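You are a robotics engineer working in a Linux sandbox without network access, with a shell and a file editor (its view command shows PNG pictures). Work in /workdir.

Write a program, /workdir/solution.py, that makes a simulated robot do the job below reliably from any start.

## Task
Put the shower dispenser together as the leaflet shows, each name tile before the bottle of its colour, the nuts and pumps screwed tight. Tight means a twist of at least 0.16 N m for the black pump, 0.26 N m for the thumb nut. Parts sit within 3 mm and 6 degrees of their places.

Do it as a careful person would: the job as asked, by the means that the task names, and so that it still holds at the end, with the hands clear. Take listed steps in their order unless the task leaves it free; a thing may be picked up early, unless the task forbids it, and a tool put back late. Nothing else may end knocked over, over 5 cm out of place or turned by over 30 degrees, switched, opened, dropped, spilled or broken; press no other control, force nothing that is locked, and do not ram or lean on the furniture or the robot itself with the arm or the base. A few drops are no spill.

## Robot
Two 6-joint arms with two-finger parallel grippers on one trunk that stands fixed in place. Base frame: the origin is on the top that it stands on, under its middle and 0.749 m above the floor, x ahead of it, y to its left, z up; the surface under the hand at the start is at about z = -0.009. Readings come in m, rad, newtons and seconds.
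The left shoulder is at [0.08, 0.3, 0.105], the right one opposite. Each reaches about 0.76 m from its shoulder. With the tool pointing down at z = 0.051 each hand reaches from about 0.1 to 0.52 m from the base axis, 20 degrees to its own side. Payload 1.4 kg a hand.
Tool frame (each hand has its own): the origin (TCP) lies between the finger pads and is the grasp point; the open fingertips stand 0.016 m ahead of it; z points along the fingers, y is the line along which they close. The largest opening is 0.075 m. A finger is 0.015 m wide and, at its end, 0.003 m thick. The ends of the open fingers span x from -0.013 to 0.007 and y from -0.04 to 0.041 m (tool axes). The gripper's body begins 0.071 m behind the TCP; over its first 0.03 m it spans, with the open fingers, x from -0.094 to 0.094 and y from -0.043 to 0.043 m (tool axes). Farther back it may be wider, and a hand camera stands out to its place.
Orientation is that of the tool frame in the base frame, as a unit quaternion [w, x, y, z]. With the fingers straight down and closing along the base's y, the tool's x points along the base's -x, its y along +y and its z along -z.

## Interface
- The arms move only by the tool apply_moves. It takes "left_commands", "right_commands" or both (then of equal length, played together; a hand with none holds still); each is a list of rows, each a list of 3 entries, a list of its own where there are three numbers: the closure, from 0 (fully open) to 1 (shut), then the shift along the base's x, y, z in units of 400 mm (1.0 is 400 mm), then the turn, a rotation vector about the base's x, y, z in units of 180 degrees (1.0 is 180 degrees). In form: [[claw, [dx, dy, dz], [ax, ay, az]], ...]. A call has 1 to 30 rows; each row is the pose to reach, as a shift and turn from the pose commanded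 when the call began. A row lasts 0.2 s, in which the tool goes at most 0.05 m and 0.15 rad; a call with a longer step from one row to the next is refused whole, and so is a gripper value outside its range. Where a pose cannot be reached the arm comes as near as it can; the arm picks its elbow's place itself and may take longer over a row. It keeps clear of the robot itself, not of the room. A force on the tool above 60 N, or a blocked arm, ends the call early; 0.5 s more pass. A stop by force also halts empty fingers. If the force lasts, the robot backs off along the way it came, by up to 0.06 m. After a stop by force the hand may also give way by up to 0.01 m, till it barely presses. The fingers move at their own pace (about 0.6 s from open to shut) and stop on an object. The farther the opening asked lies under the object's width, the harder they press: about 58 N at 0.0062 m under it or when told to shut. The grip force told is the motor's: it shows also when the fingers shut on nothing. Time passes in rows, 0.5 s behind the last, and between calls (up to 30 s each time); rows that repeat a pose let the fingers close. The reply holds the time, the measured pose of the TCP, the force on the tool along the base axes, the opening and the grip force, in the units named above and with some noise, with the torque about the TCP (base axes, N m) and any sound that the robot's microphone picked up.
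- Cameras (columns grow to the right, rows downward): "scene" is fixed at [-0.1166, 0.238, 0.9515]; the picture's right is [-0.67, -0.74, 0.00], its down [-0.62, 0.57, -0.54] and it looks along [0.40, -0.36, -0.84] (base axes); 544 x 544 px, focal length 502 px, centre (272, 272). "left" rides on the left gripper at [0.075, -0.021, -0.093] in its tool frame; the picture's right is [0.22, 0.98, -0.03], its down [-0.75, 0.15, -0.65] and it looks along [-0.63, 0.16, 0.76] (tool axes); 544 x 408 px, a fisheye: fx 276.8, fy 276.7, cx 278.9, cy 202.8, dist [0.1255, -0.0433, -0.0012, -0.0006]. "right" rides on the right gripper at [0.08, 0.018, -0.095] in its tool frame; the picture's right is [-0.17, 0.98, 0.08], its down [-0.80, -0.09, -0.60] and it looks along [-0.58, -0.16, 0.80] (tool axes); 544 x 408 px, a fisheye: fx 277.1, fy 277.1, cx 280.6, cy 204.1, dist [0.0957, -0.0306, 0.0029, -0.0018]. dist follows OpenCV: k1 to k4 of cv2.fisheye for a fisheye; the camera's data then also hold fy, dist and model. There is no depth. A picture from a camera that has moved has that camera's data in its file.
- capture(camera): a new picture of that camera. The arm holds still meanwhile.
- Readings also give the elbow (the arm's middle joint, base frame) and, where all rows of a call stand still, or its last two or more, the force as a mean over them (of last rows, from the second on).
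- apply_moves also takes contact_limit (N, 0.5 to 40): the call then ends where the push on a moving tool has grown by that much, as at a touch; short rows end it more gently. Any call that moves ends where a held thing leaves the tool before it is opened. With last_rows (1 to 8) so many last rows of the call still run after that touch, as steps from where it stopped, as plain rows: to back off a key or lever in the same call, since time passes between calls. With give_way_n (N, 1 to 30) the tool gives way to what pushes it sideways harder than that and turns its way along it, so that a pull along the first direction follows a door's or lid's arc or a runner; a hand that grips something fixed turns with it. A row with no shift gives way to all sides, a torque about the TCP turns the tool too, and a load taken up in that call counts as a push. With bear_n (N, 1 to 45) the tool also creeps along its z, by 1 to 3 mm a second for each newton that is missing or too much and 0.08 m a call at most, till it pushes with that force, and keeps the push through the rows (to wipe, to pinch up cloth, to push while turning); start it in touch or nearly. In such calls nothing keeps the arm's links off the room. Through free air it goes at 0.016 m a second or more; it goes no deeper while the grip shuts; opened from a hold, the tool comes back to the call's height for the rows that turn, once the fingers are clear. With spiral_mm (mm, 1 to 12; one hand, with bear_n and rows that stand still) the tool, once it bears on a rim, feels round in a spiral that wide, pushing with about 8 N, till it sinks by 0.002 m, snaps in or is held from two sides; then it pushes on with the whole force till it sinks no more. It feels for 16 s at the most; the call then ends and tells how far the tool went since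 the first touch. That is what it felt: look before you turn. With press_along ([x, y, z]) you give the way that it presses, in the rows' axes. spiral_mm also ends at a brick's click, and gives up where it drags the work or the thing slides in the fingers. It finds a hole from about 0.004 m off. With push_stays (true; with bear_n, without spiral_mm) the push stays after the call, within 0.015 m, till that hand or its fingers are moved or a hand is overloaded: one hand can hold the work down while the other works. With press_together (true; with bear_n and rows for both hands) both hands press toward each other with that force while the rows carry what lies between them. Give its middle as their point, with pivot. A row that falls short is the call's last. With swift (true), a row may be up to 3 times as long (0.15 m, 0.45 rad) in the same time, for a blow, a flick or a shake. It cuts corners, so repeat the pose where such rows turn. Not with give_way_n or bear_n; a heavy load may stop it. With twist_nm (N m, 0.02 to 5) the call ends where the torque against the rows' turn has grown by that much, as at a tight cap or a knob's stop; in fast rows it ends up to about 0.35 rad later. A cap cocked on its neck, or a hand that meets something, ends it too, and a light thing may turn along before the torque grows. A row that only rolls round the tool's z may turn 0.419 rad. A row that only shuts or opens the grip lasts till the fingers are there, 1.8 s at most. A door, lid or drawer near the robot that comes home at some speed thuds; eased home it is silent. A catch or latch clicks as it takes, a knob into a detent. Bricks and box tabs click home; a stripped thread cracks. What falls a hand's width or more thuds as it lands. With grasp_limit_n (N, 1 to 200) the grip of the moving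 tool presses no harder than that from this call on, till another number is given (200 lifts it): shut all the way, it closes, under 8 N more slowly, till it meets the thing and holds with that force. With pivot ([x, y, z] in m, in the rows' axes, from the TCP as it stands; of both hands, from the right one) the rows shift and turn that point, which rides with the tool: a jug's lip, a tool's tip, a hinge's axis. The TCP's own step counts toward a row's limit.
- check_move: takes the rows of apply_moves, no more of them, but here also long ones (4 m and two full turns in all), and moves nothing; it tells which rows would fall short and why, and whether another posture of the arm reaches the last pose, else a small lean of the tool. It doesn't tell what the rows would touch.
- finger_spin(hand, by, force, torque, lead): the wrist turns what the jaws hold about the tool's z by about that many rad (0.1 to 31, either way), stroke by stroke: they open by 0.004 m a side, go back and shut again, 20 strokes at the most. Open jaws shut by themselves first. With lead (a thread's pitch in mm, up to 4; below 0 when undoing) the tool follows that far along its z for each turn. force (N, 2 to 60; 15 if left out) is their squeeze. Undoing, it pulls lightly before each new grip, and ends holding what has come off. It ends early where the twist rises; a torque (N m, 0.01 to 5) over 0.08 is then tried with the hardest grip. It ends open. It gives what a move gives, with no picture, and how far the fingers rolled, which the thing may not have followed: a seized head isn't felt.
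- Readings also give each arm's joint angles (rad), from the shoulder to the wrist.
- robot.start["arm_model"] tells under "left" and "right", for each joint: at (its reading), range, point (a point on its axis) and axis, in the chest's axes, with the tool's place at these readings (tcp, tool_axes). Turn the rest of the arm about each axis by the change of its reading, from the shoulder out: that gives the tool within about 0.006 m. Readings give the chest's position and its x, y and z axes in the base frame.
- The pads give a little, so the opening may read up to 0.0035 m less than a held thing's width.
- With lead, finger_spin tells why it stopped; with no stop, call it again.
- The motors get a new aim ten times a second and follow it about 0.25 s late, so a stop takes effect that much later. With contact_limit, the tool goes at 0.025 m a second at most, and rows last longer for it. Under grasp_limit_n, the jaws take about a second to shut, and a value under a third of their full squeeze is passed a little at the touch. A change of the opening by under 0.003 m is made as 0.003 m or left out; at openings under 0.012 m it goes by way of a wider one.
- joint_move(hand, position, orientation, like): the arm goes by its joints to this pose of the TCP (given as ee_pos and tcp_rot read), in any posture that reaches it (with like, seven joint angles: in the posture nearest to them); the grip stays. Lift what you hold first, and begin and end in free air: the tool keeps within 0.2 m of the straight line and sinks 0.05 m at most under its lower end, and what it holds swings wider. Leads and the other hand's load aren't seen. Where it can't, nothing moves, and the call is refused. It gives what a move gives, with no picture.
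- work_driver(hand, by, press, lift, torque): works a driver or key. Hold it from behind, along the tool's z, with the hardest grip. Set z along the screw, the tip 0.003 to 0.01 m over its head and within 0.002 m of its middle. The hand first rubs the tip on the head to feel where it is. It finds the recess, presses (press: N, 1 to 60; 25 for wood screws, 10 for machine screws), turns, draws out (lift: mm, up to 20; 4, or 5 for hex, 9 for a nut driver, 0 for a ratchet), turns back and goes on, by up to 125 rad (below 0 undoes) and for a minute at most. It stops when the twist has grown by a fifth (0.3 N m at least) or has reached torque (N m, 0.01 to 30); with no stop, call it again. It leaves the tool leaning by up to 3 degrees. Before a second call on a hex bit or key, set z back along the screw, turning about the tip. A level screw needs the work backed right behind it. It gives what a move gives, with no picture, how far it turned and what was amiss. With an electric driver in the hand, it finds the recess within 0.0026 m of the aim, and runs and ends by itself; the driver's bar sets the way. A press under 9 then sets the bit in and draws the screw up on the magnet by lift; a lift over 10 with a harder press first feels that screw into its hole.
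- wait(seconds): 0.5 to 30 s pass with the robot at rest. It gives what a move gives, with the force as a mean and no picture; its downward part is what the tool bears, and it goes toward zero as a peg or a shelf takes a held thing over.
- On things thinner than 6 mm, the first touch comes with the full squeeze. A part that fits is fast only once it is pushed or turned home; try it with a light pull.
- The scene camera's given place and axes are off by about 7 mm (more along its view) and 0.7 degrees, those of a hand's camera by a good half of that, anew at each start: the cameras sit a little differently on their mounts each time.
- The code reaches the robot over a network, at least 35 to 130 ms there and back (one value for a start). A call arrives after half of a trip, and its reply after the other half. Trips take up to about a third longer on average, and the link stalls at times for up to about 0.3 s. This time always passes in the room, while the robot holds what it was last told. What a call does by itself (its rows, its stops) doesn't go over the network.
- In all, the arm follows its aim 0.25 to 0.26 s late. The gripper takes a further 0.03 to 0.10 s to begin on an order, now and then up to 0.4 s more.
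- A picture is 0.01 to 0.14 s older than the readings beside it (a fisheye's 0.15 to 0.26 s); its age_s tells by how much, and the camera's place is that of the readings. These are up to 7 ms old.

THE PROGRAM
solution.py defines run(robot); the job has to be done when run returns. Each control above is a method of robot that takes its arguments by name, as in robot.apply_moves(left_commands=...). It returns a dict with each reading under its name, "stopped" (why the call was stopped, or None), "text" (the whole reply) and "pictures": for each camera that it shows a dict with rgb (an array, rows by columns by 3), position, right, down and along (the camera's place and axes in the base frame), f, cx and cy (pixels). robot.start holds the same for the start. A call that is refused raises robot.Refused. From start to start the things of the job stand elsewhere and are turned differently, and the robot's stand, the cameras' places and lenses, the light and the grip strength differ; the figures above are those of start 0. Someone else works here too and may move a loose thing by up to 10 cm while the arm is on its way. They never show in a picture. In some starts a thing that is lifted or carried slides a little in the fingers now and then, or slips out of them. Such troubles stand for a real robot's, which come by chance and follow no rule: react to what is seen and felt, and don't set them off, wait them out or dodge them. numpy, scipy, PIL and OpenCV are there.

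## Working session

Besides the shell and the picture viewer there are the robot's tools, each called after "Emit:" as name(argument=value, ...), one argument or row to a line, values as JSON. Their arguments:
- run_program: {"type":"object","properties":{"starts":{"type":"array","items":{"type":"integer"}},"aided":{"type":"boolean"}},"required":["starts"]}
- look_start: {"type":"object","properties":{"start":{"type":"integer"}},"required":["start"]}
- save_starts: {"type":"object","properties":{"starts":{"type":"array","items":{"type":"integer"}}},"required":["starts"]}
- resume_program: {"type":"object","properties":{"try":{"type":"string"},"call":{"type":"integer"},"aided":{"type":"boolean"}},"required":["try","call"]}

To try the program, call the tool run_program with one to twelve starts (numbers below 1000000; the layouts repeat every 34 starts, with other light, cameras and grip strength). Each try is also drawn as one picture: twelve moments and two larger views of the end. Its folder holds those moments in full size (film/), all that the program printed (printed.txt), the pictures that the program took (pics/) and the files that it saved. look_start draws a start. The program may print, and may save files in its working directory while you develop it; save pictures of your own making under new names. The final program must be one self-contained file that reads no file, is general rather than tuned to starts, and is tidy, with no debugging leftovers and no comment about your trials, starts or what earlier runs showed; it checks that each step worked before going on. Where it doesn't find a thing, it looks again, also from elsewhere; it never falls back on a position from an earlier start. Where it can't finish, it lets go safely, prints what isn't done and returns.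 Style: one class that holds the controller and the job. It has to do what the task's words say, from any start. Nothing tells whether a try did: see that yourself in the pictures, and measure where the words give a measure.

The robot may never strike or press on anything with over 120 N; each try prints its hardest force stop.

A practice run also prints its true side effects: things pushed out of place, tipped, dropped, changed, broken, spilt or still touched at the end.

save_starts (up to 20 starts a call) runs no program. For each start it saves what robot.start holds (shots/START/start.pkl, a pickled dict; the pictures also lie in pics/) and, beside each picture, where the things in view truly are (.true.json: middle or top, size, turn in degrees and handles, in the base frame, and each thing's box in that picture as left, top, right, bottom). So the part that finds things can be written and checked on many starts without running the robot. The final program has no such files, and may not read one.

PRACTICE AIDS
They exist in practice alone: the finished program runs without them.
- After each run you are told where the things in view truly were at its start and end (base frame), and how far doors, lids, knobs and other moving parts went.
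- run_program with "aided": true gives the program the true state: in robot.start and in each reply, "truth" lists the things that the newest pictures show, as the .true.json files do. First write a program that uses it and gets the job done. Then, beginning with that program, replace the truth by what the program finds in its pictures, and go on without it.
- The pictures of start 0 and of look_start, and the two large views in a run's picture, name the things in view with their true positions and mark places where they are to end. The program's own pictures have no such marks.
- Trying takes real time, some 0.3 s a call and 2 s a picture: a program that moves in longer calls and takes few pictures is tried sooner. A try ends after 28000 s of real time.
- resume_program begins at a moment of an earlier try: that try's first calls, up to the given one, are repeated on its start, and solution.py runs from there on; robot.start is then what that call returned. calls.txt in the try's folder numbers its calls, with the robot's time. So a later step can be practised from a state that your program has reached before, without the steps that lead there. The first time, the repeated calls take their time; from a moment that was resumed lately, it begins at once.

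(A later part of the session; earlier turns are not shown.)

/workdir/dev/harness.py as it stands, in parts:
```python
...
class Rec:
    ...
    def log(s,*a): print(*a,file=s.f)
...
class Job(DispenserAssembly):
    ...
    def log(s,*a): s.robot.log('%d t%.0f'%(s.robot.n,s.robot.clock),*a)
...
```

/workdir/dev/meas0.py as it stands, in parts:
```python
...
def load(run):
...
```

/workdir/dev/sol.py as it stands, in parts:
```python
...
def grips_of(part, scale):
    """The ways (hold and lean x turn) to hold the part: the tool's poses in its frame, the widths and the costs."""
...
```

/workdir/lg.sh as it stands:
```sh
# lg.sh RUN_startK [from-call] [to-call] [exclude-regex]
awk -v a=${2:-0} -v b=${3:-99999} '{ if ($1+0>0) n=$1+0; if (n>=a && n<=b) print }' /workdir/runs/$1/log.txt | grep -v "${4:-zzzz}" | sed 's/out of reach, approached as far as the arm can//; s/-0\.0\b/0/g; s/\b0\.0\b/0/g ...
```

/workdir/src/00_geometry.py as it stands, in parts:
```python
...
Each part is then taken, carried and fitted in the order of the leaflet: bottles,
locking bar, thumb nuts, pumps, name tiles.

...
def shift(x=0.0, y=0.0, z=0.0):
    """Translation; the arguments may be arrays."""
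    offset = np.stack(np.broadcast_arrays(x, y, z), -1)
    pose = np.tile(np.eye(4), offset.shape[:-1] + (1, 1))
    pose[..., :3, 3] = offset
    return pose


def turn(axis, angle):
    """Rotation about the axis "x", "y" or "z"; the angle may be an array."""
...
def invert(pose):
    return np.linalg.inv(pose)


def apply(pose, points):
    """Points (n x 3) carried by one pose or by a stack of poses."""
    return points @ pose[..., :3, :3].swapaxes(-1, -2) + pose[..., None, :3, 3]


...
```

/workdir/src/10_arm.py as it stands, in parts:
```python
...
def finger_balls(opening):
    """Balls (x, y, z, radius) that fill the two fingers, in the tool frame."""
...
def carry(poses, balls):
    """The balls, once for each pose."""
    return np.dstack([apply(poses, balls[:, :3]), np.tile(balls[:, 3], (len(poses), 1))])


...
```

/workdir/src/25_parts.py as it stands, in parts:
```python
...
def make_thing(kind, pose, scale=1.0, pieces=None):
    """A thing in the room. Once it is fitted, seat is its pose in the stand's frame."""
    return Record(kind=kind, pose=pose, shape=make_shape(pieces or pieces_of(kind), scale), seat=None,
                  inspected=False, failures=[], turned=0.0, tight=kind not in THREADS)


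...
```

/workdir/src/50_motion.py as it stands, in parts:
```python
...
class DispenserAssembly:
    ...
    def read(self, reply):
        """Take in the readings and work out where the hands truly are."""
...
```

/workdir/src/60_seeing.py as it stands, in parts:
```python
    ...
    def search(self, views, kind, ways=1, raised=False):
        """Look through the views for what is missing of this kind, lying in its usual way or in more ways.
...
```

```bash
cd /workdir/dev; cat offl.py; cat > t_drops.py <<'E'
from offl import *
# true poses (stand frame) of dropped parts at each saved search
for f in sorted(glob.glob('/workdir/runs/0[34][0-9]_start*/log.txt')):
    run=f.split('/')[3]
    if run[:3]<'039': continue
    L=open(f).read().split('\n');pend=None
    for l in L:
        w=l.split()
        if 'DROP' in l: pend=(w[3].strip("(',"),'drop',w[6])
        elif 'MISHAP' in l and 'left the tool' in l and not pend: pend=(w[3],'SLIP','')
        elif 'SEARCH' in l and pend and int(w[4])>20:
            F=glob.glob('/workdir/runs/%s/ck_%04d_search*'%(run,int(w[0])))
            if F:
                j,n,T=pickle.load(open(F[0],'rb'));st=[t for t in T.values() if 'stand' in t['name']][0]
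                S=invert(shift(*st['centre'][:2],st['foot_top_z'][0])@turn('z',st['yaw']*DEG))
                print(run,w[0],pend,l.split('missing')[1],' '.join('(%.0f %.0f z%.0f-%.0f t%d y%d)'%(*apply(S,np.array([t['centre']]))[0,:2]*1e3,*(np.array(t['foot_top_z'])-st['foot_top_z'][0])*1e3,t['tilt'],t['yaw']-st['yaw']) for t in T.values() if KEY[pend[0]] in t['name']))
            pend=None
E
python t_drops.py
```

```text
from harness import *
def captures(run):
    C=[int(l.split()[0]) for l in open('/workdir/runs/%s/calls.txt'%run) if 'capture' in l]
    F=sorted(glob.glob('/workdir/runs/%s/pics/*.png'%run),key=lambda f:int(f.split('/')[-1].split('_')[0]))
    return dict(zip(C,F[-len(C):]))
def view_of(j,f,opening=.045):
    p=json.load(open(f[:-3]+'json'));p['rgb']=cv2.imread(f)[...,::-1];arm=j.arms['right' in f]
    v=make_view(p);r=joint_angles(arm.stated_base,v.pose@invert(arm.stated_camera))
    v.arm,v.opening,v.reading=arm,opening,r;v.pose=tool_pose(arm.base,r+error_terms(r,0)@arm.trim[JOINT_TRIMS])@arm.camera
    v.free,v.blockers=free_mask(v),[];return v
def plain(ck):
    j,n,T=load(ck);j.__class__=DispenserAssembly
    for a in j.arms: a.drag=0.
    for t in j.things:
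        if not isinstance(t.failures,list): t.failures=[]
    return j,n,T
039_start14 422 ('bar', 'SLIP', '')  1 -> 1 (8 -45 z26-32 t0 y11)
039_start15 567 ('nut', 'drop', '2/35')  1 -> 0 (-61 110 z20-36 t0 y-38) (237 -177 z0-17 t0 y107) (236 -174 z25-42 t0 y107) (217 -140 z47-68 t7 y105) (141 16 z136-152 t0 y68) (196 -107 z0-17 t180 y-39)
039_start15 1764 ('tile', 'drop', '16/22')  1 -> 0 (-81 -43 z18-55 t0 y0) (-1 -43 z18-55 t0 y179) (-162 -182 z0-7 t90 y124)
039_start18 481 ('nut', 'drop', '4/25')  1 -> 0 (324 84 z0-15 t0 y-16) (324 83 z22-37 t0 y-16) (299 130 z-1-15 t0 y-11) (299 130 z20-35 t0 y-11) (309 149 z95-119 t15 y-7) (395 236 z0-15 t0 y27) (133 17 z128-143 t0 y191)
039_start18 1286 ('tile', 'drop', '19/24')  1 -> 0 (-77 -41 z16-51 t0 y0) (1 -41 z16-51 t0 y180) (43 -111 z-1-10 t86 y-49)
039_start19 1394 ('pump', 'drop', '37/65')  1 -> 0 (141 -188 z-9-59 t101 y105) (141 -188 z15-82 t101 y107) (371 -162 z-15-58 t101 y223) (370 -161 z10-83 t101 y224) (322 -69 z65-135 t96 y-66) (380 -84 z-13-39 t90 y-53) (381 -83 z12-64 t90 y-53) (228 -67 z0-46 t90 y159) (226 -66 z24-70 t90 y160) (345 -36 z57-96 t91 y86) (374 -52 z47-97 t95 y32) (77 25 z43-185 t0 y211) (-7 20 z43-185 t0 y255) (309 -107 z-13-39 t90 y74)
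039_start20 1228 ('tile', 'drop', '28/47')  1 -> 0 (-74 -40 z16-49 t0 y0) (1 -40 z16-49 t0 y180) (-35 -92 z0-6 t90 y203)
039_start21 542 ('nut', 'drop', '10/19')  1 -> 0 (104 -184 z0-14 t0 y132) (104 -184 z23-37 t0 y132) (175 -97 z0-14 t0 y-56) (175 -97 z22-36 t0 y-56) (46 25 z233-256 t22 y-28) (122 15 z118-133 t0 y181) (37 85 z0-14 t0 y257)
039_start21 1364 ('tile', 'drop', '19/22')  1 -> 0 (-122 -99 z0-5 t90 y181) (0 -37 z15-47 t0 y180) (70 -38 z15-47 t0 y179)
039_start22 1204 ('tile', 'drop', '22/24')  1 -> 0 (-69 -37 z15-47 t0 y180) (1 -37 z15-47 t0 y180) (-220 125 z0-6 t90 y145)
039_start3 475 ('nut', 'drop', '20/34')  1 -> 1 (10 -181 z0-16 t0 y75) (9 -180 z26-42 t0 y75) (257 -177 z0-16 t0 y100) (257 -176 z25-41 t1 y100) (31 -13 z173-202 t27 y20) (30 -44 z29-45 t0 y27) (137 18 z130-146 t0 y193)
039_start4 853 ('pump', 'drop', '16/27')  1 -> 0 (179 -114 z-12-36 t90 y143) (179 -114 z13-61 t90 y143) (331 -60 z-12-37 t90 y25) (331 -60 z8-58 t90 y25) (-82 138 z-12-66 t101 y137) (-82 136 z10-88 t101 y137) (292 74 z111-168 t100 y186) (236 26 z0-62 t102 y213) (-4 10 z40-171 t0 y-30) (147 53 z-13-40 t92 y175) (69 13 z40-171 t0 y-61)
039_start41 1438 ('tile', 'drop', '13/42')  1 -> 0 (-74 -39 z16-49 t0 y0) (-237 76 z0-6 t90 y19) (75 -39 z16-49 t0 y179)
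040_start23 1544 ('tile', 'drop', '12/23')  1 -> 0 (-75 -40 z15-49 t0 y0) (0 -39 z15-49 t0 y0) (-174 -45 z0-5 t90 y243)
040_start24 1522 ('tile', 'drop', '13/28')  1 -> 0 (-78 -41 z17-52 t0 y180) (1 -41 z17-52 t0 y180) (-13 -113 z0-6 t90 y7)
040_start27 1670 ('tile', 'drop', '12/13')  1 -> 0 (-298 110 z0-7 t90 y-66) (-1 -41 z17-52 t0 y179) (77 -42 z17-52 t0 y-1)
040_start31 1607 ('tile', 'drop', '19/26')  1 -> 1 (-80 -43 z17-53 t0 y180) (1 -43 z17-53 t0 y0) (42 -29 z30-36 t90 y124)
041_start0 296 ('bottle', 'drop', '11/32')  1 -> 0 (-435 95 z0-142 t0 y137) (1 17 z8-151 t0 y1) (129 170 z0-51 t90 y122)
041_start0 617 ('nut', 'drop', '1/21')  2 -> 0 (247 -250 z0-16 t0 y217) (248 -250 z26-42 t1 y217) (154 8 z149-166 t1 y-45) (187 -46 z0-18 t177 y45) (336 -162 z0-16 t0 y-77)
041_start0 958 ('nut', 'drop', '49/55')  1 -> 1 (246 -250 z0-16 t0 y217) (247 -250 z26-42 t1 y217) (335 -162 z0-16 t0 y-77) (187 -48 z-1-17 t178 y43) (187 -48 z24-42 t178 y43) (-303 127 z45-87 t119 y84) (-432 24 z23-66 t106 y102) (-431 22 z-5-39 t106 y102) (371 -143 z0-16 t180 y-64) (371 -143 z25-41 t180 y-64) (202 -107 z34-69 t109 y93) (-408 31 z0-16 t0 y150) (-407 31 z27-43 t0 y150) (186 -106 z0-27 t90 y100) (188 -104 z23-51 t89 y100) (135 38 z191-228 t46 y141) (-100 58 z191-209 t3 y177) (140 17 z135-152 t0 y193) (-99 56 z30-46 t0 y177)
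041_start0 1062 ('nut', 'drop', '17/35')  1 -> 0 (246 -250 z0-16 t0 y217) (247 -250 z26-42 t1 y217) (335 -162 z0-16 t0 y-77) (187 -48 z-1-17 t178 y43) (187 -48 z24-42 t178 y43) (-303 127 z45-87 t119 y84) (-432 24 z23-66 t106 y102) (-431 22 z-5-39 t106 y102) (371 -143 z0-16 t180 y-64) (371 -143 z25-41 t180 y-64) (202 -107 z34-69 t109 y93) (-408 31 z0-16 t0 y150) (-407 31 z27-43 t0 y150) (186 -106 z0-27 t90 y100) (188 -104 z23-51 t89 y100) (135 38 z191-228 t46 y141) (-100 58 z191-209 t3 y177) (-99 56 z30-46 t0 y177) (-99 56 z51-68 t0 y177) (140 17 z135-152 t0 y193) (-88 127 z121-150 t23 y232)
041_start1 266 ('bottle', 'drop', '18/23')  1 -> 0 (14 89 z0-48 t90 y76) (0 15 z8-142 t0 y90) (-180 -148 z0-134 t0 y243)
041_start1 604 ('nut', 'drop', '9/52')  2 -> 0 (269 288 z0-15 t0 y54) (269 292 z26-42 t1 y54) (194 181 z126-142 t2 y73) (344 -94 z0-15 t0 y113) (344 -91 z25-40 t1 y113) (360 -41 z61-83 t11 y126) (315 -98 z0-15 t0 y41) (143 249 z-3-28 t151 y-8)
041_start10 351 ('bar', 'drop', '9/13')  1 -> 0 (-55 -138 z0-21 t177 y186)
041_start10 720 ('nut', 'drop', '7/32')  2 -> 0 (22 -198 z0-17 t1 y-91) (23 -198 z21-37 t1 y-91) (124 -20 z168-186 t2 y196) (209 -171 z0-16 t0 y236) (209 -170 z24-41 t0 y236) (177 -114 z156-181 t14 y249) (180 -33 z0-16 t180 y113) (122 5 z30-47 t0 y200)
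041_start13 426 ('bar', 'SLIP', '')  1 -> 1 (-41 -43 z0-186 t38 y110)
041_start17 396 ('bar', 'drop', '54/55')  1 -> 1 (0 17 z118-143 t34 y180)
041_start2 280 ('bottle', 'drop', '11/27')  1 -> 0 (-73 15 z8-135 t0 y179) (-232 -171 z0-46 t90 y-58) (-321 121 z0-127 t0 y112)
041_start2 482 ('bar', 'drop', '5/10')  1 -> 1 (39 -52 z27-33 t0 y190)
041_start2 693 ('nut', 'drop', '10/12')  2 -> 0 (126 98 z0-15 t0 y19) (127 100 z25-40 t0 y19) (118 50 z147-165 t7 y-13) (209 33 z0-15 t0 y-70) (209 34 z25-40 t0 y-70) (134 21 z140-155 t2 y-63) (99 140 z0-15 t0 y75) (177 136 z0-15 t180 y207)
041_start2 866 ('nut', 'drop', '30/36')  1 -> 0 (126 98 z0-15 t0 y19) (127 100 z25-40 t0 y19) (118 50 z147-165 t7 y-13) (209 33 z0-15 t0 y-70) (209 34 z25-40 t0 y-70) (99 140 z0-15 t0 y75) (98 140 z23-38 t0 y75) (177 136 z0-15 t180 y207) (177 138 z25-40 t180 y207) (307 -88 z48-83 t102 y-78) (125 15 z120-134 t0 y209) (282 -101 z0-15 t0 y241)
041_start2 975 ('nut', 'drop', '8/24')  1 -> 0 (127 100 z25-40 t0 y19) (118 50 z147-165 t7 y-13) (209 33 z0-15 t0 y-70) (209 34 z25-40 t0 y-70) (99 140 z0-15 t0 y75) (98 140 z23-38 t0 y75) (177 136 z0-15 t180 y207) (177 138 z25-40 t180 y207) (307 -88 z48-83 t102 y-78) (281 -101 z0-15 t0 y241) (282 -100 z27-41 t0 y241) (193 40 z139-157 t8 y245) (125 15 z120-134 t0 y209) (140 98 z-5-30 t90 y1)
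041_start22 513 ('nut', 'drop', '4/14')  2 -> 0 (74 -192 z0-14 t0 y80) (75 -191 z25-39 t0 y80) (96 -79 z87-116 t33 y156) (186 -38 z0-14 t0 y-58) (186 -38 z24-38 t0 y-58) (179 4 z74-90 t5 y-60) (89 -76 z0-14 t0 y132) (199 29 z0-14 t180 y-20)
041_start22 739 ('nut', 'drop', '15/24')  1 -> 0 (74 -193 z0-14 t0 y80) (75 -192 z25-39 t0 y80) (96 -80 z87-116 t33 y156) (186 -39 z0-14 t0 y-58) (186 -39 z24-38 t0 y-58) (179 3 z74-90 t5 y-60) (88 -77 z0-14 t0 y131) (89 -78 z25-38 t0 y131) (199 28 z0-14 t180 y-20) (208 92 z0-14 t180 y-21) (208 92 z22-36 t180 y-21) (-96 -8 z160-196 t122 y43) (-120 15 z116-130 t0 y-44) (-90 -179 z-3-28 t90 y-60)
041_start26 497 ('nut', 'drop', '6/25')  2 -> 1 (116 -232 z0-15 t0 y122) (116 -231 z24-39 t0 y122) (271 -146 z0-15 t0 y205) (272 -146 z24-38 t0 y205) (239 -109 z98-116 t6 y230) (315 -159 z-4-28 t90 y250) (123 16 z119-133 t0 y-2)
041_start26 631 ('nut', 'drop', '12/34')  1 -> 1 (116 -232 z0-15 t0 y122) (116 -231 z24-39 t0 y122) (271 -146 z0-15 t0 y205) (272 -146 z24-38 t0 y205) (239 -109 z98-116 t6 y230) (315 -159 z-3-28 t90 y251) (315 -159 z19-51 t90 y250) (230 28 z221-252 t43 y-4) (131 42 z23-55 t90 y-66) (123 16 z118-132 t0 y90)
041_start5 390 ('bar', 'drop', '2/11')  1 -> 0 (-55 -102 z74-100 t7 y177)
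041_start6 389 ('bar', 'drop', '2/14')  1 -> 0 (82 -158 z0-6 t0 y181)
041_start6 590 ('nut', 'drop', '4/22')  2 -> 1 (98 120 z0-15 t0 y133) (97 119 z28-43 t0 y133) (-102 61 z142-159 t3 y177) (110 -202 z0-15 t0 y-72)
041_start8 376 ('bar', 'drop', '16/20')  1 -> 1 (-15 25 z142-148 t0 y6)
041_start9 434 ('bar', 'drop', '2/11')  1 -> 0 (-14 -77 z0-22 t3 y179)
042_start54 341 ('bar', 'SLIP', '')  1 -> 0 (124 -148 z0-10 t178 y209)
042_start55 759 ('nut', 'SLIP', '')  1 -> 0 (108 -184 z0-14 t0 y133) (48 -197 z0-14 t1 y130) (49 -198 z22-37 t1 y130) (178 -98 z0-14 t0 y-53) (178 -98 z23-37 t0 y-53) (52 -145 z0-14 t180 y-48) (-123 15 z113-127 t0 y95)
042_start60 385 ('bar', 'SLIP', '')  1 -> 0 (-36 -99 z14-20 t0 y177)
```

```bash
cd /workdir; for s in 47 54; do grep "stroke nut\|TIGHT nut\|SEATED thumb\|TAKE nut" runs/042_start$s/log.txt | cut -c1-110 | awk '{$2="";print}' | sed 's/stroke nut//; s/thumb nut//' | paste -sd'|' | fold -w 4000; echo; done
```

```text
394  TAKE nut right cost 3.8 lean -20 w26 [ 0.21 -0.422 0.001]|446  SEATED  (0 1) foot 128 yaw 40 tilt 0 want foot 127|459   0.37  (0 1) foot 127 yaw 266 tilt 0|469   0.74  (0 1) foot 127 yaw 132 tilt 0|481   1.12  (0 1) foot 127 yaw -3 tilt 0|492   1.49  (1 -0) foot 126 yaw 221 tilt 0|502   1.86  (0 1) foot 126 yaw 86 tilt 0|512   2.23  (0 1) foot 126 yaw -49 tilt 0|522   2.61  (0 1) foot 125 yaw 176 tilt 0|531   2.98  (0 1) foot 125 yaw 40 tilt 0|544   3.36  (1 -0) foot 124 yaw 265 tilt 0|555   3.73  (1 -0) foot 124 yaw 130 tilt 0|565   4.10  (1 -0) foot 124 yaw -5 tilt 0|575   4.47  (1 -0) foot 123 yaw 220 tilt 0|585   4.84  (1 -0) foot 123 yaw 85 tilt 0|595   4.90 RESISTED  (1 -0) foot 123 yaw 63 tilt 0|603   5.27  (1 -0) foot 123 yaw -72 tilt 0|613   5.65  (1 -0) foot 122 yaw 153 tilt 0|626   6.02  (1 -0) foot 122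 yaw 19 tilt 0|635   6.39  (1 -0) foot 121 yaw 244 tilt 0|646   6.43 RESISTED  (1 -0) foot 121 yaw 228 tilt 0|656   6.46 RESISTED  (1 -0) foot 121 yaw 218 tilt 0|660  SEATED  (1 -0) foot 121 yaw 218 tilt 0 want foot 121|660  TIGHT nut 6.46|660  TAKE nut right cost 11.9 lean 10 w26 [ 0.384 -0.319 -0.001] spot [ 0.206 -0.394]|681  TAKE nut right cost 4.2 lean -20 w26 [ 0.206 -0.393 -0. ]|727  SEATED  (-0 0) foot 128 yaw 223 tilt 0 want foot 127|737   0.33  (-0 0) foot 128 yaw 104 tilt 0|749   0.66  (-0 0) foot 127 yaw -16 tilt 0|757   0.99  (-0 0) foot 127 yaw 223 tilt 0|768   1.32  (-0 0) foot 127 yaw 104 tilt 0|780   1.66  (-0 0) foot 126 yaw -16 tilt 0|791   1.99  (-0 0) foot 126 yaw 223 tilt 0|801   2.32  (-0 0) foot 126 yaw 104 tilt 0|812   2.65  (-0 0) foot 125 yaw -16 tilt 0|824   2.98  (-0 0) foot 125 yaw 223 tilt 0|834   3.31  (-0 0) foot 125 yaw 104 tilt 0|847   3.65  (-0 0) foot 124 yaw -17 tilt 0|857   3.98  (-0 0) foot 124 yaw 222 tilt 0|866   4.31  (-0 0) foot 124 yaw 103 tilt 0|876   4.64  (-0 0) foot 123 yaw -17 tilt 0|887   4.97  (-0 0) foot 123 yaw 222 tilt 0|898   5.05 RESISTED  (1 1) foot 123 yaw 194 tilt 0|910   5.12 RESISTED  (1 0) foot 123 yaw 170 tilt 0|914  SEATED  (1 0) foot 123 yaw 170 tilt 0 want foot 122|914  TIGHT nut 5.12

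420  TAKE nut left cost 4.1 lean -20 w26 [0.442 0.049 0.001]|459  SEATED  (0 1) foot 125 yaw 38 tilt 0 want foot 125|470   0.37  (0 1) foot 125 yaw 262 tilt 0|483   0.74  (-0 2) foot 124 yaw 127 tilt 0|495   1.11  (1 2) foot 124 yaw -7 tilt 0|505   1.49  (0 1) foot 124 yaw 220 tilt 0|515   1.86  (0 1) foot 123 yaw 84 tilt 0|527   2.23  (0 1) foot 123 yaw -51 tilt 0|537   2.60  (0 1) foot 122 yaw 175 tilt 0|550   2.97  (0 -0) foot 122 yaw 42 tilt 0|560   3.34  (0 -0) foot 122 yaw 266 tilt 0|573   3.72  (0 -0) foot 121 yaw 132 tilt 0|585   4.09  (-1 0) foot 121 yaw -2 tilt 0|596   4.46  (-1 0) foot 121 yaw 225 tilt 0|605   4.83  (0 -0) foot 120 yaw 89 tilt 0|614   5.20  (0 -0) foot 120 yaw -46 tilt 0|625   5.57  (0 -0) foot 119 yaw 181 tilt 0|635   5.94  (0 -1) foot 119 yaw 46 tilt 0|649   5.99 RESISTED  (-1 -2) foot 119 yaw 29 tilt 0|663   6.28 RESISTED  (-1 -1) foot 119 yaw -66 tilt 0|667  SEATED  (-1 -1) foot 119 yaw -66 tilt 0 want foot 119|667  TIGHT nut 6.28|667  TAKE nut right cost 4.6 lean -20 w26 [ 0.308 -0.292 -0. ]|707  SEATED  (-1 1) foot 125 yaw -64 tilt 0 want foot 125|716   0.37  (-1 1) foot 125 yaw 161 tilt 0|726   0.74  (-1 1) foot 124 yaw 27 tilt 0|736   1.12  (-1 1) foot 124 yaw 252 tilt 0|746   1.49  (-0 0) foot 124 yaw 116 tilt 0|758   1.86  (-0 0) foot 123 yaw -19 tilt 0|769   2.23  (-0 0) foot 123 yaw 208 tilt 0|778   2.60  (-0 0) foot 122 yaw 71 tilt 0|787   2.98  (-0 0) foot 122 yaw -65 tilt 0|797   3.35  (1 1) foot 122 yaw 160 tilt 0|810   3.72  (1 1) foot 121 yaw 27 tilt 0|821   3.75 RESISTED  (1 1) foot 121 yaw 17 tilt 0|831   4.12  (1 1) foot 121 yaw 243 tilt 0|840   4.49  (1 1) foot 121 yaw 109 tilt 0|849   4.86  (1 1) foot 120 yaw -26 tilt 0|860   5.23  (-0 0) foot 120 yaw 200 tilt 0|878   5.33 RESISTED  (-0 0) foot 120 yaw 170 tilt 0|890   5.37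 RESISTED  (-0 0) foot 120 yaw 155 tilt 0|894  SEATED  (-0 0) foot 120 yaw 155 tilt 0 want foot 120|894  TIGHT nut 5.37
```

```bash
cd /workdir/dev; cat > t_res.py <<'E'
import glob,re,sys
kind=sys.argv[1]
for f in sorted(glob.glob('/workdir/runs/0[3-9][0-9]_start*/log.txt')):
    run=f.split('/')[3]
    if run[:3]<(sys.argv[2] if len(sys.argv)>2 else '038'): continue
    out=[];cur=[];s=None;prev=0;lean=''
    for l in open(f):
        w=l.split()
        if 'STOCK' in l: s=float(w[3][2:])
        if len(w)>8 and w[2]=='take': lean=w[4][0]+w[8]
        if len(w)>3 and w[2]=='stroke' and w[3]==kind:
            t=float(w[4]);ft=re.search(r'foot (\S+)',l)
            if 'RESISTED' in l: cur.append('%.2f>%.2f'%(prev,t))
            elif cur and cur[-1]!='.': cur.append('.')
            prev=t
        if 'TIGHT '+kind in l: out.append(lean+' '+' '.join(cur)+(' gap %.1f'%(float(ft.group(1))-120*s) if ft and kind=='nut' else ''));cur=[];prev=0
    if out: print(run[1:3]+'/'+run[9:],'s%.2f'%s,' | '.join(out))
E
python t_res.py nut
```

```text
38/1 s1.01 r-20 6.59>6.80 6.80>6.81 gap -0.6 | l-10 6.62>6.81 6.81>6.84 gap -0.6
38/10 s1.08 l-30 5.78>5.83 5.83>5.87 gap 0.5 | l-30 5.76>5.94 5.94>5.95 gap 0.5
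38/11 s0.99 r-20 6.27>6.32 6.32>6.34 gap 0.2 | r-20 4.95>5.20 . 6.19>6.34 6.34>6.36 gap 0.2
38/12 s0.98 r-20 6.33>6.35 6.35>6.37 gap 0.5 | l-20 6.26>6.34 6.34>6.35 gap 0.5
38/13 s1.00 r-30 5.94>6.19 . 6.56>6.69 6.69>6.70 gap 0.8 | r-40 6.59>6.72 6.72>6.75 gap 0.8
38/16 s0.94 l-0 5.96>6.36 6.36>6.39 gap 0.2 | l-20 6.31>6.42 6.42>6.45 gap 0.2
38/2 s0.96 r-20 4.62>4.92 4.92>5.00 5.00>5.19 5.19>5.21 gap 0.0 | l-20 5.21>5.22 5.22>5.23 gap 0.0
38/33 s1.02 r-30 5.96>5.97 5.97>5.98 gap 0.0 | l-30 5.55>5.74 5.74>5.97 gap 0.0
38/5 s1.02 r-10 4.54>4.73 . 5.14>5.30 5.30>5.31 gap 0.1 | l-20 3.95>4.05 . 4.38>4.40 4.40>4.45 . 5.11>5.32 5.32>5.34 gap 0.1
38/6 s1.00 l-10 5.76>5.90 5.90>5.93 gap 0.5 | l-40 5.62>5.91 5.91>5.92 gap 0.5
38/8 s1.01 r-30 7.28>7.30 7.30>7.32 gap -0.1 | r-30 6.59>6.70 . 7.03>7.35 7.35>7.36 gap -0.1
38/9 s0.97 r-20 7.04>7.21 7.21>7.24 gap 0.2 | l-40 6.93>7.25 7.25>7.28 gap 0.2
40/23 s0.98 r-10 6.32>6.56 6.56>6.59 gap 0.0 | r-20 6.33>6.35 6.35>6.36 gap 0.0
40/24 s1.04 r-30 5.30>5.50 5.50>5.53 gap 0.7 | r-30 5.60>5.76 5.76>5.89 gap 0.7
40/25 s1.04 l-30 5.07>5.23 5.23>5.24 gap 0.6 | l-20 4.90>5.19 5.19>5.21 gap 0.6
40/26 s0.94 r-10 5.28>5.60 5.60>5.63 gap 0.6 | r-20 5.60>5.62 5.62>5.65 gap 0.6
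40/27 s1.03 l-20 5.59>5.78 5.78>5.79 gap -0.2 | r-30 4.30>4.50 4.50>4.75 gap 0.8
40/28 s0.96 r-10 4.44>4.72 4.72>5.07 gap 0.2 | r-20 4.96>5.02 5.02>5.04 gap 0.2
40/29 s1.05 l-20 7.05>7.33 7.33>7.34 gap 0.4 | r-20 7.21>7.23 7.23>7.25 gap 0.4
40/30 s1.00 l-20 5.57>5.75 5.75>5.80 gap 0.6 | r-20 5.60>5.75 5.75>5.80 gap 0.6
40/31 s1.07 r-20 6.67>6.72 6.72>6.79 gap -0.5 | r-20 6.61>6.63 6.63>6.64 gap -0.5
40/32 s1.03 r-10 6.66>6.85 6.85>6.86 gap 0.6 | l-20 6.58>6.78 6.78>6.79 gap 0.6
42/47 s1.00 r-20 4.84>4.90 . 6.39>6.43 6.43>6.46 gap 0.4 | r-30 4.97>5.05 5.05>5.12 gap 2.4
42/48 s0.95 r-10 6.68>6.76 6.76>6.78 gap 0.2 | r-20 6.68>6.69 6.69>6.75 gap 0.2
42/49 s1.08 r-10 5.47>5.55 5.55>5.57 gap 0.3 | l-30 5.19>5.35 5.35>5.57 gap 0.3
42/50 s0.94 l-10 6.19>6.36 6.36>6.37 gap 0.6 | l-20 5.19>5.22 . 5.59>5.64 . 6.38>6.39 6.39>6.40 gap 0.6
42/51 s0.96 r-20 4.94>5.15 5.15>5.18 gap 0.6 | r-20 4.93>5.19 5.19>5.22 gap 0.6
42/52 s1.02 r-20 3.47>3.51 . 4.38>4.58 4.58>4.80 gap 1.1 | r-30 3.97>3.99 . 4.32>4.41 . 4.74>4.91 4.91>5.03 gap 0.1
42/53 s1.08 l-20 7.27>7.29 7.29>7.32 gap -0.4 | l-20 7.18>7.22 7.22>7.26 gap -0.4
42/54 s0.99 l-20 5.94>5.99 5.99>6.28 gap 0.1 | l-20 3.72>3.75 . 5.23>5.33 5.33>5.37 gap 1.1
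42/55 s0.94 l-20 6.60>6.71 6.71>6.72 gap -0.3 | r-20 6.30>6.67 6.67>6.71 gap -0.3
42/56 s0.92 l-40 3.62>3.71 . 5.35>5.59 5.59>5.60 gap 0.2 | r-20 2.31>2.50 . 5.48>5.50 5.50>5.54 gap 0.2
42/60 s0.94 r-20 5.59>5.64 5.64>5.68 gap 0.8 | r-20 5.60>5.69 5.69>5.70 gap 0.8
42/67 s1.02 r-20 5.93>5.95 5.95>5.96 gap 0.0 | l-20 5.91>5.93 5.93>5.95 gap 0.0
```

```bash
cd /workdir/dev; python t_res.py pump
```

```text
38/1 s1.01 r-48 1.48>1.70 1.70>1.71 | r-60 1.65>1.71 1.71>1.72 | l-48 1.68>1.69 1.69>1.71
38/10 s1.08 l-60 1.67>1.75 1.75>1.75 | r-48 1.67>1.73 1.73>1.74 | l-48 1.63>1.72 1.72>1.73
38/11 s0.99 r-70 2.08>2.23 2.23>2.24 | l-60 2.02>2.24 2.24>2.25 | r-70 2.07>2.23 2.23>2.24
38/12 s0.98 l-36 2.07>2.29 2.29>2.29 | l-48 2.00>2.29 2.29>2.29 | r-36 2.17>2.29 2.29>2.30
38/13 s1.00 l-70 2.23>2.25 2.25>2.26 | l-60 1.98>2.26 2.26>2.26 | r-60 2.21>2.26 2.26>2.26
38/16 s0.94 r-60 1.68>1.98 1.98>1.99 | r-48 1.97>1.98 1.98>1.99 | r-88 1.69>1.98 1.98>1.99
38/2 s0.96 l-36 1.45>1.72 1.72>1.73 | l-48 1.42>1.75 1.75>1.75 | r-60 1.72>1.73 1.73>1.74
38/33 s1.02 r-70 1.61>1.84 1.84>1.84 | r-48 1.75>1.81 1.81>1.83 | l-48 1.52>1.83 1.83>1.84
38/5 s1.02 l-48 1.58>1.88 1.88>1.89 | r-48 1.61>1.87 1.87>1.88 | r-36 1.81>1.88 1.88>1.88
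38/6 s1.00 l-36 2.01>2.15 2.15>2.15 | l-48 2.01>2.16 2.16>2.16 | r-60 2.01>2.14 2.14>2.16
38/8 s1.01 r-48 1.74>1.99 1.99>2.00 | r-36 1.84>1.99 1.99>1.99 | r-36 1.77>1.97 1.97>1.98
38/9 s0.97 r-36 1.81>1.99 1.99>1.99 | l-70 1.98>1.99 1.99>2.00 | r-48 1.85>1.99 1.99>1.99
39/0 s1.08 r-60 1.88>2.19 2.19>2.20 | l-60 2.02>2.19 2.19>2.19 | r-70 1.99>2.19 2.19>2.20
39/15 s1.08 r-60 2.10>2.14 2.14>2.15 | l-48 2.00>2.15 2.15>2.16 | r-48 2.10>2.14 2.14>2.15
39/17 s0.96 r-36 1.75>1.77 1.77>1.79 | l-48 1.60>1.78 1.78>1.79 | r-36 1.72>1.79 1.79>1.80
39/18 s1.03 r-36 1.81>1.88 1.88>1.88 | l-48 1.69>1.88 1.88>1.89 | r-36 1.75>1.84 1.84>1.85
39/19 s1.08 l-36 2.10>2.13 2.13>2.13 | l-36 1.98>2.13 2.13>2.13 | l-48 2.04>2.10 2.10>2.11
39/20 s0.99 l-70 2.32>2.35 2.35>2.36 | r-48 2.06>2.35 2.35>2.38 . 2.16>2.35 2.35>2.36
39/21 s0.94 l-36 1.98>2.19 2.19>2.20 | l-36 2.06>2.17 2.17>2.18 | l-36 2.07>2.18 2.18>2.19
39/22 s0.92 l-70 1.42>1.71 1.71>1.72 | l-48 1.60>1.71 1.71>1.71 | r-36 1.57>1.71 1.71>1.71
39/3 s1.05 l-36 2.08>2.35 2.35>2.35 | l-60 2.03>2.33 2.33>2.34 | r-36 2.17>2.34 2.34>2.35
39/4 s0.99 r-70 1.72>1.87 1.87>1.88 | r-48 1.71>1.87 1.87>1.87 | l-80 1.83>1.87 1.87>1.87
39/41 s0.98 l-60 2.04>2.29 2.29>2.30 | l-36 2.14>2.28 2.28>2.29 | l-80 2.22>2.28 2.28>2.29
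40/23 s0.98 l-36 1.44>1.73 1.73>1.74 | l-36 1.73>1.73 1.73>1.74 | r-36 1.42>1.66 1.66>1.73
40/24 s1.04 r-36 2.10>2.39 2.39>2.40 | r-36 2.27>2.38 2.38>2.39 | r-80 2.32>2.39 2.39>2.39
40/25 s1.04 l-36 2.01>2.23 2.23>2.24 | l-36 2.19>2.22 2.22>2.23 | l-36 2.01>2.24 2.24>2.24
40/26 s0.94 r-60 1.88>1.97 1.97>1.98 | r-36 1.88>1.97 1.97>1.98
40/27 s1.03 l-36 2.17>2.31 2.31>2.31 | l-36 2.01>2.32 2.32>2.32 | l-36 2.27>2.31 2.31>2.31
40/28 s0.96 l-36 1.87>1.91 1.91>1.92 | r-36 1.88>1.91 1.91>1.91 | r-36 1.81>1.91 1.91>1.91
40/29 s1.05 r-36 2.08>2.09 2.09>2.10 | l-36 2.09>2.10 2.10>2.11
40/30 s1.00 r-36 1.66>1.78 1.78>1.79 | l-36 1.61>1.78 1.78>1.78 | l-36 1.74>1.78 1.78>1.79
40/31 s1.07 r-48 1.70>1.84 1.84>1.85 | l-36 1.68>1.85 1.85>1.86 | r-36 1.65>1.85 1.85>1.85
40/32 s1.03 l-36 1.58>1.75 1.75>1.76 | r-36 1.55>1.75 1.75>1.76 | r-48 1.72>1.75 1.75>1.76
42/47 s1.00 l-36 2.15>2.23 2.23>2.24 | l-36 2.22>2.26 2.26>2.27 | r-60 2.02>2.24 2.24>2.25
42/48 s0.95 r-36 2.36>2.43 2.43>2.43 | r-36 2.41>2.42 2.42>2.43 | r-80 2.38>2.42 2.42>2.43
42/49 s1.08 l-36 2.07>2.15 2.15>2.16 | l-36 2.02>2.15 2.15>2.16 | r-36 2.14>2.16 2.16>2.16
42/50 s0.94 r-48 1.79>1.99 1.99>2.00 | r-36 1.87>1.99 1.99>1.99 | l-36 1.92>1.99 1.99>1.99
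42/51 s0.96 r-36 1.74>1.76 1.76>1.78 | l-36 1.55>1.79 1.79>1.80 | r-60 1.73>1.79 1.79>1.79
42/52 s1.02 r-36 1.81>1.88 1.88>1.89 | r-36 1.74>1.89 1.89>1.90 | l-36 1.74>1.87 1.87>1.88
42/53 s1.08 l-36 2.10>2.13 2.13>2.14 | l-36 2.00>2.13 2.13>2.14 | l-36 1.84>2.12 2.12>2.13
42/54 s0.99 l-36 2.21>2.35 2.35>2.36 | r-48 2.32>2.34 2.34>2.35 | l-60 2.32>2.34 2.34>2.36
42/55 s0.94 l-36 1.96>2.19 2.19>2.20 | l-36 2.07>2.19 2.19>2.20 | l-36 2.01>2.19 2.19>2.19
42/56 s0.92 r-36 1.43>1.71 1.71>1.72 | l-36 1.63>1.71 1.71>1.71 | r-60 1.70>1.71 1.71>1.72
42/60 s0.94 r-36 1.97>1.98 1.98>1.99 | r-70 1.90>1.98 1.98>1.98 | r-48 1.67>1.95 1.95>1.98
42/67 s1.02 l-36 1.71>1.84 1.84>1.84 | l-36 1.64>1.83 1.83>1.84 | l-36 1.72>1.84 1.84>1.84
```

```bash
cd /workdir/dev; cat > t_x.py <<'E'
from offl import *
p=make_thing('nut',shift());G,W,C=grips_of(p,1.);spec=GRIPS['nut']
for n,(h,l) in enumerate(itertools.product(spec.holds,spec.leans)):
    if abs(l)<45:
        b=carry(G[n,:1],finger_balls(.026))[0];print(h[0],l,'lowest %.1f'%(1e3*(b[:,2]-b[:,3]).min()),'cost %.1f'%C[n,0])
E
python t_x.py | head -18; cd ..; ./lg.sh 042_start47 876 912 | cut -c1-130; ./lg.sh 042_start54 850 894 | cut -c1-130
```

```text
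0.0105 0 lowest 2.5 cost 0.0
0.0105 -40 lowest 0.0 cost 0.5
0.0105 -30 lowest 0.3 cost 0.3
0.0105 -20 lowest 0.8 cost 0.1
0.0105 -10 lowest 1.5 cost 0.0
0.0105 10 lowest 1.5 cost 0.0
0.0105 20 lowest 0.8 cost 0.1
0.0105 35 lowest 0.1 cost 0.4
0.0125 0 lowest 4.5 cost 0.5
0.0125 -40 lowest 2.0 cost 1.0
0.0125 -30 lowest 2.3 cost 0.8
0.0125 -20 lowest 2.8 cost 0.6
0.0125 -10 lowest 3.5 cost 0.5
0.0125 10 lowest 3.5 cost 0.5
0.0125 20 lowest 2.8 cost 0.6
0.0125 35 lowest 2.1 cost 0.9
0.005 0 lowest -1.0 cost 4.0
0.005 -40 lowest -3.9 cost 4.5
876 t1910 stroke nut 4.64  thumb nut (-0 0) foot 123 yaw -17 tilt 0
876 t1910 take nut right cost 6.9 lean -30 w26 [ 0.365 -0.017  0.123] angle 120
880 t1918 stand1 0.76 n128 [0.7 -0.2 0.6 | 0 -0.1 0] z 1.5
882 t1921 settle 2 [-2.3 0.5 -0.9 | -0.2 0.4 0] -> [0.5 1.4 -1.0 | 0.2 -0.2 -0.1]
883 t1924 settle 0 [-0.1 -0.9 1.7 | 0.1 -0.5 0.2] -> [-0.1 -0.9 1.7 | 0.1 -0.5 0.2]
884 t1925 width 25.4 of 26.1
887 t1933 stroke nut 4.97  thumb nut (-0 0) foot 123 yaw 222 tilt 0
887 t1933 take nut right cost 6.9 lean -30 w26 [ 0.366 -0.018  0.123] angle 120
891 t1941 stand1 0.72 n127 [-0.9 0.5 0.5 | 0 0 -0.2] z 2.0
891 t1941 settle 0 [0.8 0.5 -0.3 | 0.1 0.1 0.2] -> [0.8 0.5 -0.3 | 0.1 0.1 0.2]
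892 t1944 settle 0 [0.3 -0.6 -1.1 | -0.1 -0.3 0.2] -> [0.3 -0.6 -1.1 | -0.1 -0.3 0.2]
893 t1945 width 25.7 of 26.1
898 t1952 stroke nut 5.05 RESISTED thumb nut (1 1) foot 123 yaw 194 tilt 0
898 t1952 take nut right cost 6.9 lean -30 w26 [ 0.365 -0.017  0.124] angle 120
901 t1956 stand1 0.66 n129 [0.7 0.2 -1.4 | 0 -0.1 0.5] z 0.6
901 t1956 settle 0 [-1.4 -1.5 2.1 | 0 0.2 -1.1] -> [-1.4 -1.5 2.1 | 0 0.2 -1.1]
904 t1962 settle 2 [0.5 0.3 2.1 | 0.2 -0.2 0.1] -> [-0.8 -0.5 0.6 | -0.1 0.3 -0.4]
905 t1963 width 25.0 of 26.1
910 t1970 stroke nut 5.12 RESISTED thumb nut (1 0) foot 123 yaw 170 tilt 0
853 t1794 stand1 0.64 n457 [0 0.2 -0.1 | 0 0 0] z 0.1
853 t1794 settle 0 [-1.9 -1.9 0.7 | -0.4 -0.3 -0.1] -> [-1.9 -1.9 0.7 | -0.4 -0.3 -0.1]
856 t1799 settle 2 [1.4 0.1 2.0 | -0.1 -0.4 0.3] -> [0.1 -0.6 0.1 | 0.4 -0.2 0.4]
857 t1800 width 25.6 of 25.8
860 t1812 stroke nut 5.23  thumb nut (-0 0) foot 120 yaw 200 tilt 0
860 t1812 take nut left cost 6.2 lean -20 w26 [0.325 0.092 0.12 ] angle 135
864 t1822 stand1 0.65 n447 [0.3 -1.1 0.1 | -0.1 -0.1 -0.2] z 0.2
864 t1822 settle 0 [-1.9 -0.5 0.8 | -0.1 -0.4 0.1] -> [-1.9 -0.5 0.8 | -0.1 -0.4 0.1]
872 t1834 settle 7 [-1.4 0.6 -0.3 | 0 0 0] -> [-0.1 0.5 -0.1 | 0.1 -0.4 0.1]
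873 t1835 width 25.1 of 25.8
878 t1842 stroke nut 5.33 RESISTED thumb nut (-0 0) foot 120 yaw 170 tilt 0
878 t1842 take nut left cost 6.2 lean -20 w26 [0.324 0.091 0.12 ] angle 135
881 t1847 stand1 0.66 n448 [-0.6 1.0 -0.2 | 0 0.1 0.1] z -0.1
883 t1850 settle 2 [-2.5 -0.5 1.4 | 0.1 0 -0.2] -> [0.2 0.2 -0.4 | -0.6 0.4 -0.6]
884 t1852 settle 0 [0 -0.2 0.5 | -0.1 0 0] -> [0 -0.2 0.5 | -0.1 0 0]
885 t1853 width 24.6 of 25.8
890 t1859 stroke nut 5.37 RESISTED thumb nut (-0 0) foot 120 yaw 155 tilt 0
894 t1870 stand2 0.55 n247 [1.7 0.9 0.6 | -0.1 0.2 0] z 0.6
894 t1870 SEATED thumb nut (-0 0) foot 120 yaw 155 tilt 0 want foot 120
894 t1870 TIGHT nut 5.37
```

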